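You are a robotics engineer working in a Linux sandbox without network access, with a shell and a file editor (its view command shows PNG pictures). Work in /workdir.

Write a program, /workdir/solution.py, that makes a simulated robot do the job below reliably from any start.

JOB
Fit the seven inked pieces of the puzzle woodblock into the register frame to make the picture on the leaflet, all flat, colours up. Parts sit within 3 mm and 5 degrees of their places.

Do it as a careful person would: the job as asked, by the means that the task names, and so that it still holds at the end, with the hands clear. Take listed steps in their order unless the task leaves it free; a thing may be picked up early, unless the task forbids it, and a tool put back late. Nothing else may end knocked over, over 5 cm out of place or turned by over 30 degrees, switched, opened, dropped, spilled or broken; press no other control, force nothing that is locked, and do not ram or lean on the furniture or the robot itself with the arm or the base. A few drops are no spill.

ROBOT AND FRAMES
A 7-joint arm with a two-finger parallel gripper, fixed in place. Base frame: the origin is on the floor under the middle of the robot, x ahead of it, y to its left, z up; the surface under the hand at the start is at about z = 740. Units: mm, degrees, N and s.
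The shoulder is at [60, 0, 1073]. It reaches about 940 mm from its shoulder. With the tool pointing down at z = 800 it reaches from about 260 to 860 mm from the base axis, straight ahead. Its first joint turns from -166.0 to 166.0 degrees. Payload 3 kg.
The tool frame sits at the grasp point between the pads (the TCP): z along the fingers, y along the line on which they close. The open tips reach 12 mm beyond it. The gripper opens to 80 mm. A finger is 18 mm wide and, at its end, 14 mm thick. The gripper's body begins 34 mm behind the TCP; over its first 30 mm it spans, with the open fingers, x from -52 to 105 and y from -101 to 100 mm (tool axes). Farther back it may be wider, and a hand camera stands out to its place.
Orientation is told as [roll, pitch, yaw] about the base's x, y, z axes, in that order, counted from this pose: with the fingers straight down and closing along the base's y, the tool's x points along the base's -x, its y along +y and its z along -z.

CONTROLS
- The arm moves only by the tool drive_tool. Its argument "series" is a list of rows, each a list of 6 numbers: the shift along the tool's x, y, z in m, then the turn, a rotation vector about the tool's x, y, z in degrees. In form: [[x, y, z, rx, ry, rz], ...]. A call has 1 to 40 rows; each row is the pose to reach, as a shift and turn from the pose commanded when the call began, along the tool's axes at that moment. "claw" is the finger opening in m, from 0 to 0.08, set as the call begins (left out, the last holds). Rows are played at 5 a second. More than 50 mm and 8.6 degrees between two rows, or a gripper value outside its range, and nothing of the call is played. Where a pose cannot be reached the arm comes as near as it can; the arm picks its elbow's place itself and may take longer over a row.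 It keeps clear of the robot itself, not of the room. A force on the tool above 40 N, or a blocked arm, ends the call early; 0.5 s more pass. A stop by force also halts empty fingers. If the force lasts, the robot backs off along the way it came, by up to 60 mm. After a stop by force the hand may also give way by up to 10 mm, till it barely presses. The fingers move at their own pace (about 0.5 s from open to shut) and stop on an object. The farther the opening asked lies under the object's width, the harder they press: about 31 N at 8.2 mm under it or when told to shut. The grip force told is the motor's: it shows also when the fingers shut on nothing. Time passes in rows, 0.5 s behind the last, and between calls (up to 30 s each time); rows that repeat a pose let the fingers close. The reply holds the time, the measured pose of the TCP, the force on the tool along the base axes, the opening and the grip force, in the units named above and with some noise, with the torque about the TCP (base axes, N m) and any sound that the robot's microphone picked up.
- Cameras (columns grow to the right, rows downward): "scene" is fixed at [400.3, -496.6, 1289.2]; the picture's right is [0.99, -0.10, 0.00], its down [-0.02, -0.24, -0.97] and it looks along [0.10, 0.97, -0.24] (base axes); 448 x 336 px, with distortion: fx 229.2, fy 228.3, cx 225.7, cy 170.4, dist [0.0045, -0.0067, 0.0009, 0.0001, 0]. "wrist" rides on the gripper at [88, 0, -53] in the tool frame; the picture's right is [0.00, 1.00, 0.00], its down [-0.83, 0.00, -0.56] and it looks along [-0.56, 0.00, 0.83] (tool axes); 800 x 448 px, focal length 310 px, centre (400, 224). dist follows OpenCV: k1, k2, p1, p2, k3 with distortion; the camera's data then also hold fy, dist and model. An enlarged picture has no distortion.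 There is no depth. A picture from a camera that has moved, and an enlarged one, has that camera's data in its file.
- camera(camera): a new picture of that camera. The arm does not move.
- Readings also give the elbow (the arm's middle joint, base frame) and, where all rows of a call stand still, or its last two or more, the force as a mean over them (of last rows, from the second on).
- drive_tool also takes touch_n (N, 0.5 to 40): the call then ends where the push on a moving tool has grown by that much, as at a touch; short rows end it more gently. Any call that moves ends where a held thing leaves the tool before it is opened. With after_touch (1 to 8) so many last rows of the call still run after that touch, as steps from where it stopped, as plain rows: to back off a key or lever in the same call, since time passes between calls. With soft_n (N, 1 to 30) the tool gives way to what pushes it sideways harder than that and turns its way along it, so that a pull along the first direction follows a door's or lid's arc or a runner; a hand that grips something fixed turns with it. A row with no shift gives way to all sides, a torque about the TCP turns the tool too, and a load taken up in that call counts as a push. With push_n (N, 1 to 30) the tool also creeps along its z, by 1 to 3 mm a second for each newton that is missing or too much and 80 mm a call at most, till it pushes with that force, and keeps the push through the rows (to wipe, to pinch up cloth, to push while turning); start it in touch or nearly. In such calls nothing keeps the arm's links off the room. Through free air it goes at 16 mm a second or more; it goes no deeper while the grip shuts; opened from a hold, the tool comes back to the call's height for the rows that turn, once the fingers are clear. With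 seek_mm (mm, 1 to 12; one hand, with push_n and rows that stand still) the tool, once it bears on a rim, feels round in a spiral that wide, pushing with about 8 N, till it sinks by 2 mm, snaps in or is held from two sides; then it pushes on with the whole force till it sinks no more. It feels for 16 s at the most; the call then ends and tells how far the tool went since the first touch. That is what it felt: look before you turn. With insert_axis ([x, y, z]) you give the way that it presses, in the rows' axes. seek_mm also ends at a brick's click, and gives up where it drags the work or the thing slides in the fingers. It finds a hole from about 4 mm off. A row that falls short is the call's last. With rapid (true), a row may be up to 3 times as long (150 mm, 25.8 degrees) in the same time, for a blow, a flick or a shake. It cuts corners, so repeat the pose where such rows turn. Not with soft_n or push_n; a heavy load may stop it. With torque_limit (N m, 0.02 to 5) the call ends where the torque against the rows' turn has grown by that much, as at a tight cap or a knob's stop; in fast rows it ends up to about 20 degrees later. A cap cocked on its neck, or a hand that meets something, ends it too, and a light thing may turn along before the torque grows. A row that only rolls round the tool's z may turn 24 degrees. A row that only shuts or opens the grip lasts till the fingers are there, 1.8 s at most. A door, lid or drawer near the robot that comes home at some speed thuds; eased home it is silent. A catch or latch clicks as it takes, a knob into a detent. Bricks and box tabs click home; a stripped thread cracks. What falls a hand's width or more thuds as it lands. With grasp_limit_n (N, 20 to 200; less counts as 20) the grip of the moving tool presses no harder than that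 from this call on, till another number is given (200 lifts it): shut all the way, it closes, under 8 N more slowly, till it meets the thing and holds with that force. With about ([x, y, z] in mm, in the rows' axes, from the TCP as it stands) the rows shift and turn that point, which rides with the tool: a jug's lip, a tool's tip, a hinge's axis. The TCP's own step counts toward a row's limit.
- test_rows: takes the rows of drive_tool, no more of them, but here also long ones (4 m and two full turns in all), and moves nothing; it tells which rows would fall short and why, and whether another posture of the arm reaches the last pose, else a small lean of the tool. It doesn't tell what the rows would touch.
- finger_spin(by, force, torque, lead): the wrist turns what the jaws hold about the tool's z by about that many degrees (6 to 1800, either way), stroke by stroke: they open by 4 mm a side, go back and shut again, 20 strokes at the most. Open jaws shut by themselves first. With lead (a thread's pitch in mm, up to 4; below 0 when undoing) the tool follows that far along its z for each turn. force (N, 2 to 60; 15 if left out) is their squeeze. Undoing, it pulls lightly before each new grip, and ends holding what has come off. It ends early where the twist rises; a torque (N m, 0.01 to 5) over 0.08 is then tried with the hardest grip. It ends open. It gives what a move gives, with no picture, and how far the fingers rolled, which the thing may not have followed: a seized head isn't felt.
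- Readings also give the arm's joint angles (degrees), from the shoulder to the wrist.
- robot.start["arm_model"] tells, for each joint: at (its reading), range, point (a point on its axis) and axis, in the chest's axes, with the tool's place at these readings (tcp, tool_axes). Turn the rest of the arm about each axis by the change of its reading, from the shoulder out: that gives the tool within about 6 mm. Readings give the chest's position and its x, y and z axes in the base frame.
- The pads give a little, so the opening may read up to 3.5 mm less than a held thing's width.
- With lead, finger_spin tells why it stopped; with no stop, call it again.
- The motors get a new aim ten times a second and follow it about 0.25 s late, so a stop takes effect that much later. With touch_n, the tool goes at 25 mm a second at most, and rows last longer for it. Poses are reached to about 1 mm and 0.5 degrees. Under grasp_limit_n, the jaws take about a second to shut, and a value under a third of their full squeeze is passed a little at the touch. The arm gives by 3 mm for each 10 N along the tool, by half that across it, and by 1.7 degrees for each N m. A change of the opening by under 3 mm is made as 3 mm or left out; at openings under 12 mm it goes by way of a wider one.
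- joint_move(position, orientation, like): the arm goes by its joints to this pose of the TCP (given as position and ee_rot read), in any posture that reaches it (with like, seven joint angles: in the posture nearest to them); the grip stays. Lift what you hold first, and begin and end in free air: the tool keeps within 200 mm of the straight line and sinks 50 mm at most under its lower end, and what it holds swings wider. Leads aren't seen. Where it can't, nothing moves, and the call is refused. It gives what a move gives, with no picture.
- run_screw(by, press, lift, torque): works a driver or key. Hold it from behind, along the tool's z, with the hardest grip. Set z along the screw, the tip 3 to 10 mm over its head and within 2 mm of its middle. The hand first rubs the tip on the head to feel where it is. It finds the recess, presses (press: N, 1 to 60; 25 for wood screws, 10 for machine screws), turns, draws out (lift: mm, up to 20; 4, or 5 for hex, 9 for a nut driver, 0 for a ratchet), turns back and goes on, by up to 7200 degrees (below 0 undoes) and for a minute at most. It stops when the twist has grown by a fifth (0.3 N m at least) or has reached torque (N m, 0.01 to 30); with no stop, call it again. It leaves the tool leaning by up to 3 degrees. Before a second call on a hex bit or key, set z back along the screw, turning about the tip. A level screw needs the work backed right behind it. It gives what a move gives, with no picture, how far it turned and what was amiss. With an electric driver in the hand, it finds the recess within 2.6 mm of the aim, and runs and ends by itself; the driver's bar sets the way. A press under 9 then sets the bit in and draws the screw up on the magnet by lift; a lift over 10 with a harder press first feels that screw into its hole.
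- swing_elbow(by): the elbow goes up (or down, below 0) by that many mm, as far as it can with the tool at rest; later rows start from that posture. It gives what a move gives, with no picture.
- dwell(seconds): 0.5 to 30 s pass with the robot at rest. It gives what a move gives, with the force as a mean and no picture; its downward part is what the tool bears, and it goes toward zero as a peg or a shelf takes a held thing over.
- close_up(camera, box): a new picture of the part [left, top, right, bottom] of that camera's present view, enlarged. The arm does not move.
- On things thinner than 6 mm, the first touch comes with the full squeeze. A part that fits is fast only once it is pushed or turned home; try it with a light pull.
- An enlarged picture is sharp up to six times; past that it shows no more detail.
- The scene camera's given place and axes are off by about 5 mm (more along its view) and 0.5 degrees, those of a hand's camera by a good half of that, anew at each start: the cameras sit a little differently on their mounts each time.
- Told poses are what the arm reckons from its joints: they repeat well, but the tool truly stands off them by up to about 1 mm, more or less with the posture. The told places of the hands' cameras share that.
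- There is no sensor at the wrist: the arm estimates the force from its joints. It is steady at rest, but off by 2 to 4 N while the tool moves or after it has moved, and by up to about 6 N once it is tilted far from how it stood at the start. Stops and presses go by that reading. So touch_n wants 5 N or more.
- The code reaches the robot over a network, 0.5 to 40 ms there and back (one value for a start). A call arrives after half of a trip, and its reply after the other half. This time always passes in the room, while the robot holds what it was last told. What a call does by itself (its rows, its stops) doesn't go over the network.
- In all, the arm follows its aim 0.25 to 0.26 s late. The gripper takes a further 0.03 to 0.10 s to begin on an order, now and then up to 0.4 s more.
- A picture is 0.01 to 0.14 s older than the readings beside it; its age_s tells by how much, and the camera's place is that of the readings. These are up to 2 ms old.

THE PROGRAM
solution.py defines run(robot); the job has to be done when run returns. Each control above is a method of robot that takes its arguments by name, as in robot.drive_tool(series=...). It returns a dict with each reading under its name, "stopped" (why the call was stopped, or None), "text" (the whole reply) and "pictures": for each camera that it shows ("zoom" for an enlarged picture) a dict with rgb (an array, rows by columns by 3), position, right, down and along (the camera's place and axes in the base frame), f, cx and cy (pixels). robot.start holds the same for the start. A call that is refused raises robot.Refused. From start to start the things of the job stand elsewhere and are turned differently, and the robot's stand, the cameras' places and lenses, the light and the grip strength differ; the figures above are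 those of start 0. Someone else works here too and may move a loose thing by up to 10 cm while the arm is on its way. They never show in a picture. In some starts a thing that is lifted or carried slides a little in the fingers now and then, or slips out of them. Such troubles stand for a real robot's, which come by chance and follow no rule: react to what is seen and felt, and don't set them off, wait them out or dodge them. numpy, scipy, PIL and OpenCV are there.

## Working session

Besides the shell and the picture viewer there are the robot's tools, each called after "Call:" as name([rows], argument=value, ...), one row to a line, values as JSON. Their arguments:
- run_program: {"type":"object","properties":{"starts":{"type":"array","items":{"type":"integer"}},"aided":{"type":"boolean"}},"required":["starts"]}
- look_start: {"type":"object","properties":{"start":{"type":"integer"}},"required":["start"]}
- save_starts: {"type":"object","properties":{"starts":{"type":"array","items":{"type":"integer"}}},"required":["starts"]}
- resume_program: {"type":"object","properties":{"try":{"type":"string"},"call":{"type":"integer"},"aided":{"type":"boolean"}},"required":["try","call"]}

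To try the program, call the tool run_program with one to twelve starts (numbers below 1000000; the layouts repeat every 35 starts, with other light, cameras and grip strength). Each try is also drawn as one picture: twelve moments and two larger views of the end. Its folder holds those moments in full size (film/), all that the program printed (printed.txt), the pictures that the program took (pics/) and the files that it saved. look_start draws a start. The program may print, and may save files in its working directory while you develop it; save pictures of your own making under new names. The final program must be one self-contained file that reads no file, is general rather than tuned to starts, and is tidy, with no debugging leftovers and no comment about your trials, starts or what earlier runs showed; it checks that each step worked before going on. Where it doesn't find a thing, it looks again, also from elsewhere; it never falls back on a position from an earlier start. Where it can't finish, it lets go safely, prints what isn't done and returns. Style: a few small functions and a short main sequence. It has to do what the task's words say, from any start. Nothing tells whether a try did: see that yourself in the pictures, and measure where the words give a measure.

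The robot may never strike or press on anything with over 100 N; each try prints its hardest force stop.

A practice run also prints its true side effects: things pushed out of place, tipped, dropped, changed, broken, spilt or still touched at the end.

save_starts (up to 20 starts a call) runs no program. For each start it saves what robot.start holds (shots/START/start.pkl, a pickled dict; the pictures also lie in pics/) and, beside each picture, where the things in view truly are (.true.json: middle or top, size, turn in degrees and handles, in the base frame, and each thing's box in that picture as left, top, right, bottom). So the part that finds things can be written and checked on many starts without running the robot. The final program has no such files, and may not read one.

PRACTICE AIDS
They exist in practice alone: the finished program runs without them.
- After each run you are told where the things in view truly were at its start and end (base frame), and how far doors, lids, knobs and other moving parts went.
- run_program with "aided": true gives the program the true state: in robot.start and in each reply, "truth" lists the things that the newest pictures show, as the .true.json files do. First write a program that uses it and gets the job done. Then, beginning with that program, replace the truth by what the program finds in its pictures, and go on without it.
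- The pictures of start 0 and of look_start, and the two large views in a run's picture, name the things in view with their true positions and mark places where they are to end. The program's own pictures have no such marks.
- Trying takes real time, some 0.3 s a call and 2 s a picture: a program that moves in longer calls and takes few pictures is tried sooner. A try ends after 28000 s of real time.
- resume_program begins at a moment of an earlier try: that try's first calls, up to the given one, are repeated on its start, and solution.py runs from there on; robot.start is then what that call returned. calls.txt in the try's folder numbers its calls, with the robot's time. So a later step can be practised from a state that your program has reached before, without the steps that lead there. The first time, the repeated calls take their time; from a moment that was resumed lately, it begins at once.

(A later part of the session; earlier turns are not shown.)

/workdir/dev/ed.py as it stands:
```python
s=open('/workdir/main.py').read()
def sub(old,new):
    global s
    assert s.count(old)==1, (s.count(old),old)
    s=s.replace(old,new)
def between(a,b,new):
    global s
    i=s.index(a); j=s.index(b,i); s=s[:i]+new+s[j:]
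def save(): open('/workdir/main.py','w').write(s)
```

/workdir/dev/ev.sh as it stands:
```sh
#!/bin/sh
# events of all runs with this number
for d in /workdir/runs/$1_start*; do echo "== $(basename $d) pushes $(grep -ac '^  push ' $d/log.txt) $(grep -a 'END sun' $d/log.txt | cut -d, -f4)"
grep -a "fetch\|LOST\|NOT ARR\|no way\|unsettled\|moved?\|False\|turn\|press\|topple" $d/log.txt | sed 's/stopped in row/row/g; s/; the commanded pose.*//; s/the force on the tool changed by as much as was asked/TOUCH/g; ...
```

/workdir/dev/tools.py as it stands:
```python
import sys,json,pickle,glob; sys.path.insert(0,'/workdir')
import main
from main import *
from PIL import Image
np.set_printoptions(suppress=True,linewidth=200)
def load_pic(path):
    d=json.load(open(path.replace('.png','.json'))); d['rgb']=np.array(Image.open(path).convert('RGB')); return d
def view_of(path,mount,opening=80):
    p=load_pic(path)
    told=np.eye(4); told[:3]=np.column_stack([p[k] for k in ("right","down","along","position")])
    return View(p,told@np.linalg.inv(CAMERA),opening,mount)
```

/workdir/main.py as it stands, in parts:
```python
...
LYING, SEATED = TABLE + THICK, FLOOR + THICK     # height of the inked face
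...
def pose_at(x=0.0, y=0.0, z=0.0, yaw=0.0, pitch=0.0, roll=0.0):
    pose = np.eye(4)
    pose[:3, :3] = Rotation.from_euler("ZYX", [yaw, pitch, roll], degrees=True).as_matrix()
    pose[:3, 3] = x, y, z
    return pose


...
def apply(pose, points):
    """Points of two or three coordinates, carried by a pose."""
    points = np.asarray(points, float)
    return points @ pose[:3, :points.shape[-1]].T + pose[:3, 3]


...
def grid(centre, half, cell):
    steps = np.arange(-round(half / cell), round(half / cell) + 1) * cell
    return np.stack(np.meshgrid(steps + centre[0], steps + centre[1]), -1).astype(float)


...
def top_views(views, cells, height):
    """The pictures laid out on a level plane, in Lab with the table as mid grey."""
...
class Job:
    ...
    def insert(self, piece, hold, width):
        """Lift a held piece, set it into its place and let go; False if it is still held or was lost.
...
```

```bash
cd /workdir && grep -a -A22 "LOST headland" runs/019_start16/log.txt | cut -c1-150; echo; grep -a -B12 -A8 "passed its" runs/019_start6/log.txt | grep -av "   fit" | cut -c1-330; echo; grep -a -A14 "take sky False" runs/019_start10/log.txt | cut -c1-150
```

```text
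  LOST headland [474.6, 524.6, 808.1] 165.4
   fit headland sight 1.0 share 0.35 rms 1.11 shift [20.26, -9.88, 38.53, 13.0, -16.82, -16.5]
   search headland 763.1 0.04 619.01 468.58 102
   search headland 772.1 0.04 553.41 644.58 300
   search headland 777.1 0.04 545.41 644.58 300
   search headland 795.2 0.04 347.01 663.78 342
   fit headland sight 1.0 share 0.4 rms 1.05 shift [3.8, 19.26, 40.55, 10.27, -18.48, 26.26]
   search headland 763.1 0.03 532.61 391.78 312
   search headland 772.1 0.03 535.81 396.58 312
   search headland 777.1 0.03 537.41 398.18 312
   search headland 795.2 0.04 484.61 665.38 342
   search headland 763.1 0.05 704.38 987.42 324
   search headland 763.1 0.04 728.38 1035.42 324
   fit sail sight 1.0 share 1.0 rms 0.23 shift [-1.05, -1.52, 1.37, 0.4, 0.11, -0.04]
   fit sail sight 1.0 share 1.0 rms 0.4 shift [-0.47, 0.36, 0.44, -0.03, 0.04, 0.03]
   search sky 763.1 0.02 233.18 493.42 0
   fit sun sight 0.71 share 1.0 rms 0.14 shift [0.7, -1.14, -0.41, 1.02, -0.34, -0.87]
   fit sun sight 0.71 share 1.0 rms 0.42 shift [-0.43, 0.88, 0.09, -3.6, -0.04, -0.05]
   search cloud 763.1 0.19 450.78 455.02 48
LOCATED sail [355.21, 358.95, 763.54, -89.63, 0.04, 0.03] offset [-22.1, -184.21, -8.57, -42.77, 0.04, 0.03] t 226.6
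  grip 0.0 (0, 90)
   fit sail sight 1.0 share 1.0 rms 0.19 shift [-0.7, 0.38, -0.36, 0.2, -0.23, -0.25]
   fit sail sight 1.0 share 1.0 rms 0.21 shift [-0.09, -0.07, -0.03, -0.1, -0.04, -0.02]

  grip 0.0 (0, 90)
   settled 1 [-0.23, 0.48, -0.07, -0.07, -0.14, 0.09]
  take headland True 27.8 28.8 27.9 [0.37, 0.88, -0.47, -0.07, -0.14, 0.09]
  hold [-9.37, -2.37, 5.71, -174.61, -0.27, 0.14]
  shift 769.1 [2.3, 2.6] 2.08
   settled 2 [-0.1, 0.25, 0.16, 0.14, 0.07, -0.14]
   lower [-0.0, 0.45, -0.04, 0.14, 0.07, -0.14] [-1.8, -0.8, 0.9]
   lower [-0.53, 0.22, 0.58, 0.14, 0.07, -0.14] [-1.1, -0.2, 0.1]
  NOT ARRIVED [574.03, 60.98, 784.42, 94.66, -0.27, 0.14] [-0.43, 0.32, 0.38, 0.14, 0.07, -0.04] stopped in row 1: the force on the tool passed its limit at 40 N (the readings are from after the stop); the commanded pose is now the measured one [-0.3, 0.7, 1.6] stopped in row 1: the force on the tool passed its limit at 40 N (th
LOCATED headland [577.26, 51.94, 772.19, -89.79, 0.02, -0.0] offset [-0.36, 0.97, 0.06, 0.93, 0.02, -0.0] t 189.8
  push headland 96 0.54

  take sky False 80.1 69.8 0.0 [0.0, 0.0, 0.0, 0.0, 0.0, 0.0]
   fit sky sight 1.0 share 0.98 rms 0.36 shift [0.12, 0.11, 0.29, 0.32, -0.35, -0.5]
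   fit sky sight 1.0 share 0.99 rms 0.54 shift [0.08, -0.19, 0.14, -0.12, -0.0, -0.03]
   search sun 763.1 0.04 465.51 572.34 0
   fit cloud sight 0.56 share 0.99 rms 0.21 shift [-0.56, 0.07, 0.37, 0.48, 0.28, 1.53]
   fit cloud sight 0.56 share 0.99 rms 0.28 shift [0.14, 0.42, -0.02, -0.51, -0.0, 0.01]
LOCATED sky [473.39, 726.12, 763.24, 146.05, -0.0, -0.03] offset [-254.17, 144.54, -8.95, -167.28, -0.0, -0.03] t 303.9
   fit sun sight 1.0 share 1.0 rms 0.23 shift [0.17, -0.59, 1.49, 0.35, 0.16, 0.42]
   fit sun sight 1.0 share 1.0 rms 0.49 shift [0.03, 0.79, 0.45, -0.06, -0.0, 0.05]
   search sky 763.1 0.02 768.51 125.29 180
   search cloud 763.1 0.19 499.71 386.09 216
LOCATED sun [647.18, 261.2, 763.55, -63.27, -0.0, 0.05] offset [193.09, -33.22, -8.64, -16.59, -0.0, 0.05] t 309.7
  grip 0.0 (0, -90)
  ELBOW [259.9, 173.9, 1263.0] [648.1, 261.68, 816.55, -56.27, -0.01, 0.05]
  elbow now [266.1, 162.1, 1268.0] [0.2, -1.28, -0.45, 0.27, 0.21, -0.15]
```

```bash
cd /workdir && for s in 11 2 5 7 9; do echo == $s; grep -av "   fit\|search" runs/019_start$s/log.txt | grep -a -B4 -A6 "784\.[0-9]*, .*row [0-9]*: the force" | sed 's/stopped in row/row/g; s/; the commanded pose[^[]*//; s/the force on the tool changed by as much as was asked/TOUCH/g; s/chest axes.*//' | cut -c1-150; done
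```

```text
== 11
  hold [-3.45, -18.03, 6.66, 98.43, 0.28, -0.06]
  shift 769.1 [0.0, 0.87] 2.03
   settled 5 [0.17, -0.24, -0.01, 0.1, 0.02, 0.16]
   lower [-0.43, -0.44, -0.21, 0.1, 0.02, 0.16] [0.7, 0.9, -1.4]
  NOT ARRIVED [529.72, 466.13, 784.39, 53.2, 0.28, -0.06] [-0.52, -1.53, 0.01, -0.1, -0.08, -0.04] row 9: TOUCH[0.4, 1.3, -0.6] row 9: TOUCH; the comm
   lower [-0.52, -1.53, 0.01, -0.1, -0.08, -0.04] [0.4, 1.3, -0.6]
LOCATED sail [544.25, 474.4, 776.04, -45.0, 0.58, 8.51] offset [0.91, -1.89, 3.89, 0.23, 0.58, 8.51] t 307.9
  fetch sail [-1.76, 2.03, -90.0, 0.0] 45.61 [422.81, 355.44, 763.1, -45.0, 0.0, 0.0]
  ELBOW [297.8, 131.0, 1254.0] [544.62, 477.29, 819.38, 224.91, 8.51, -0.59]
  elbow now [282.0, 147.8, 1260.9] [0.38, 0.81, 0.42, -0.11, 0.19, 0.09]
   settled 0 [-0.04, 0.07, -0.03, 0.03, 0.13, -0.19]
== 2
  hold [0.59, 20.71, 6.38, -119.52, -0.23, -0.06]
  shift 769.1 [-2.03, 0.17] 1.99
   settled 2 [-0.02, 0.33, -0.41, -0.03, -0.07, -0.04]
   lower [-0.02, -0.17, 0.49, 0.07, -0.07, -0.04] [-1.9, 0.3, -0.6]
  NOT ARRIVED [636.03, 282.13, 784.38, 155.33, -0.23, -0.06] [-0.43, 0.67, 3.72, 0.07, -0.07, -0.04] row 9: TOUCH[-1.4, 0.9, -1.3] row 9: TOUCH; the c
   lower [-0.43, 0.67, 3.72, 0.07, -0.07, -0.04] [-1.4, 0.9, -1.3]
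  hold [0.55, 20.49, 6.16, -119.53, -0.48, -0.06]
  shift 769.1 [-2.5, 0.47] 2.54
   settled 4 [0.24, 0.13, -0.09, -0.03, -0.12, -0.04]
   lower [-0.06, 0.03, 0.11, -0.03, -0.12, -0.04] [-0.6, 1.1, -1.2]
   lower [-0.3, -0.14, 0.18, -0.13, -0.12, 0.06] [-0.5, 1.1, -1.4]
== 5
  hold [-3.39, -17.87, 6.76, 98.04, 0.16, -0.08]
  shift 769.1 [-0.1, 1.83] 2.0
   settled 1 [0.14, 0.12, -0.29, 0.08, -0.06, -0.02]
   lower [0.44, -0.38, 0.51, 0.08, -0.06, -0.02] [0.1, 0.3, -0.1]
  NOT ARRIVED [391.54, -603.86, 784.39, -43.18, 0.16, -0.08] [-0.04, -0.04, 2.71, 0.08, -0.06, -0.02] row 9: TOUCH[0.0, -0.6, -0.5] row 9: TOUCH; the 
   lower [-0.04, -0.04, 2.71, 0.08, -0.06, -0.02] [0.0, -0.6, -0.5]
LOCATED sail [398.19, -622.5, 776.64, -139.96, 0.36, 10.24] offset [3.11, 0.83, 4.41, 1.26, 0.36, 10.24] t 291.6
  fetch sail [-1.76, 2.03, -90.0, 0.0] 45.61 [317.03, -473.12, 763.1, -139.96, 0.0, 0.0]
  ELBOW [123.0, -277.1, 1234.0] [401.06, -623.16, 820.05, 129.97, 10.24, -0.36]
  elbow now [135.0, -271.8, 1238.0] [0.14, -0.14, -0.15, -0.27, 0.06, 0.16]
   settled 0 [-0.23, -0.48, -0.04, -0.31, -0.18, -0.22]
== 7
  hold [0.95, 21.09, 6.3, 60.12, 1.5, 0.04]
  shift 769.1 [-2.23, 0.97] 2.02
   settled 4 [-0.32, -0.08, 0.22, 0.03, -0.1, -0.04]
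   lower [-0.62, -0.08, 0.42, 0.03, -0.1, -0.04] [-0.1, -0.8, 2.1]
  NOT ARRIVED [654.53, -11.44, 784.56, -30.63, 1.5, 0.04] [0.47, 0.24, 4.44, 0.03, -0.1, -0.14] row 8: TOUCH[-0.7, -0.3, 3.1] row 8: TOUCH; the comman
   lower [0.47, 0.24, 4.44, 0.03, -0.1, -0.14] [-0.7, -0.3, 3.1]
  hold [1.03, 20.87, 6.41, 60.07, 1.55, 0.01]
  shift 769.1 [-3.0, 1.73] 2.55
   settled 4 [-0.18, 0.14, -0.19, -0.02, 0.05, -0.01]
   lower [-0.28, 0.04, -0.19, -0.02, 0.05, -0.01] [-0.8, -0.7, 2.2]
   lower [0.59, -0.18, 0.55, -0.02, 0.05, -0.01] [-0.5, -0.9, 2.4]
== 9
  hold [-3.71, -17.87, 6.65, 98.18, 0.29, 0.02]
  shift 769.1 [0.0, 1.53] 2.02
   settled 4 [0.03, 0.13, 0.12, -0.07, 0.11, 0.18]
   lower [0.03, 0.43, -0.28, -0.07, 0.11, 0.18] [0.0, -2.2, 0.6]
  NOT ARRIVED [626.83, -74.82, 784.36, 7.97, 0.29, 0.02] [-1.03, -0.28, 1.24, -0.27, -0.29, -0.02] row 9: TOUCH[-0.7, -1.6, 0.6] row 9: TOUCH; the com
   lower [-1.03, -0.28, 1.24, -0.27, -0.29, -0.02] [-0.7, -1.6, 0.6]
LOCATED sail [644.75, -82.58, 772.15, -91.07, 0.03, -0.0] offset [3.98, 0.08, 0.02, -0.86, 0.03, -0.0] t 261.5
  push sail 12 3.77
  pushed [-0.02, 0.3, -0.13, 0.01, 0.1, 0.2]
  after push sail [0.06, -1.03, 0.24, 1.61, 0.01, -0.02]
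LOCATED sky [629.43, 303.76, 763.23, -85.02, 0.0, 0.03] offset [-440.24, -34.58, -8.9, 5.19, 0.0, 0.03] t 287.2
```

```bash
cd /workdir && awk '$2>160 && $2<185' runs/019_start16/calls.txt | head -20; ls runs/019_start16/pics/*.png | sed -n 24,32p
```

```text
95 161.0 s drive_tool
96 161.9 s drive_tool
97 163.3 s drive_tool
98 165.4 s drive_tool
99 166.4 s drive_tool
100 167.7 s drive_tool
101 170.7 s drive_tool
102 171.6 s drive_tool
103 171.7 s camera
104 176.7 s drive_tool
105 177.4 s drive_tool
106 177.4 s camera
107 179.8 s drive_tool
108 184.3 s drive_tool
109 184.4 s camera
runs/019_start16/pics/104_zoom.png
runs/019_start16/pics/107_zoom.png
runs/019_start16/pics/111_wrist.png
runs/019_start16/pics/114_zoom.png
runs/019_start16/pics/125_wrist.png
runs/019_start16/pics/129_wrist.png
runs/019_start16/pics/132_wrist.png
runs/019_start16/pics/136_wrist.png
runs/019_start16/pics/139_wrist.png
```

```bash
cd /workdir && python -c "
from PIL import Image
a=Image.open('runs/019_start16/pics/125_wrist.png');b=Image.open('runs/019_start16/pics/129_wrist.png')
c=Image.new('RGB',(800,896));c.paste(a,(0,0));c.paste(b,(0,448));c.save('dev/v.png')"; grep -a "calibrate\|FRAME" runs/019_start16/log.txt | cut -c1-150
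```

```text
calibrate [2.27, -3.34, 0.01, 1.11, -0.05, -0.29, 0.42, -0.01, -0.03, 0.08] rms 0.02 0.04
calibrate [0.02, -2.16, -0.0, 0.05, -0.13, -2.97, -0.56, -0.06, -0.09, 0.0] rms 0.15 0.3
calibrate [-0.02, -0.02, -0.0, -0.02, -0.07, -2.95, -0.56, -0.07, -0.1, 0.01] rms 0.15 0.34
FRAME [509.38, 438.42, 761.0, -46.86, 0.0, 0.0] LEAFLET [677.06, 595.38, 740.0, -46.89, 0.0, 0.0]
```

View /workdir/dev/v.png

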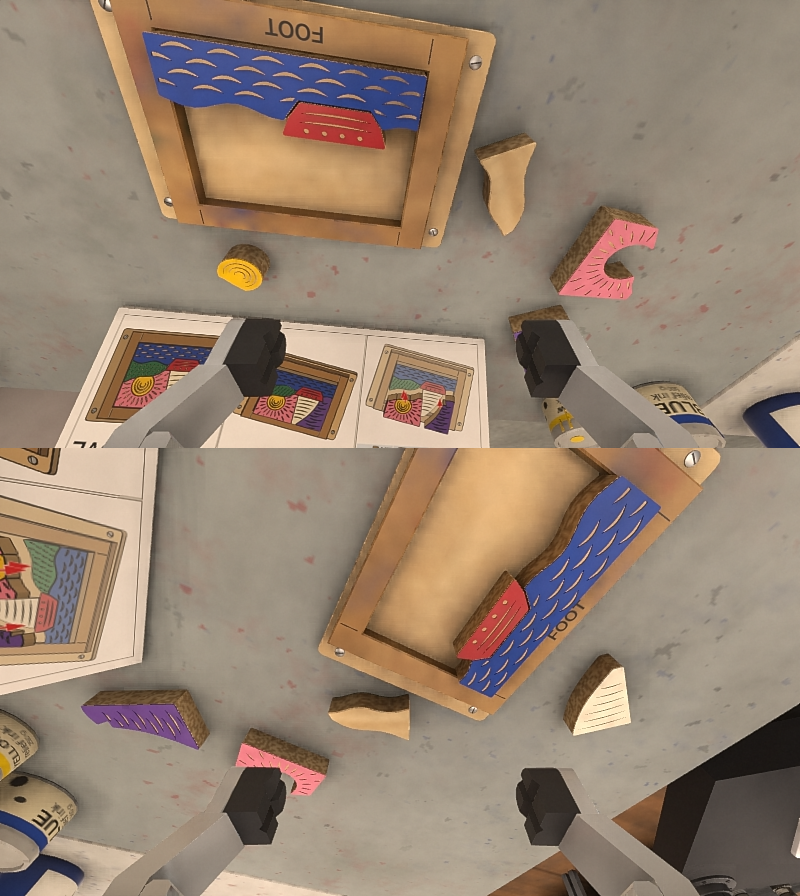

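```bash
cd /workdir
python - <<'EOF'
import sys; sys.path.insert(0,'/workdir/dev')
from tools import *
for f in ('125','129'):
    v=view_of(f'runs/019_start16/pics/{f}_wrist.png',pose_at(-0.07,-2.95,-0.56,-.07,-.1,.01))
    cells=grid((407,567),160,1.6); L=top_views([v],cells,LYING)[0]
    print(np.nanmedian(L[97:104,97:104],(0,1)))
    fr=pose_at(509.38,438.42,761,-46.86)
    for p in ((0,30),(95,0),(115,0)):
        c=apply(fr,p); i=np.round((c[:2]-cells[0,0])/1.6).astype(int); 
        if (i<200).all() and (i>0).all(): print('  frame',p,L[i[1],i[0]])
EOF
grep -ah -A8 "^  hold" runs/019_start*/log.txt | grep -a "fit .* sight" | awk '{print}' | python -c "
import sys,re,numpy as np
A=np.array([eval(l[l.index('['):]) for l in sys.stdin]); print(len(A),A.mean(0).round(2),A.std(0).round(2))"
```

```text
[61.621094  5.484375 22.984375]
  frame (0, 30) [64.55078  5.375   24.53125]
[62.579346  5.       23.171875]
  frame (0, 30) [62.37793   4.390625 21.75    ]
360 [-0.01  0.05  0.07  0.04  0.04 -0.03] [0.36 0.45 0.21 0.42 0.15 0.22]
```

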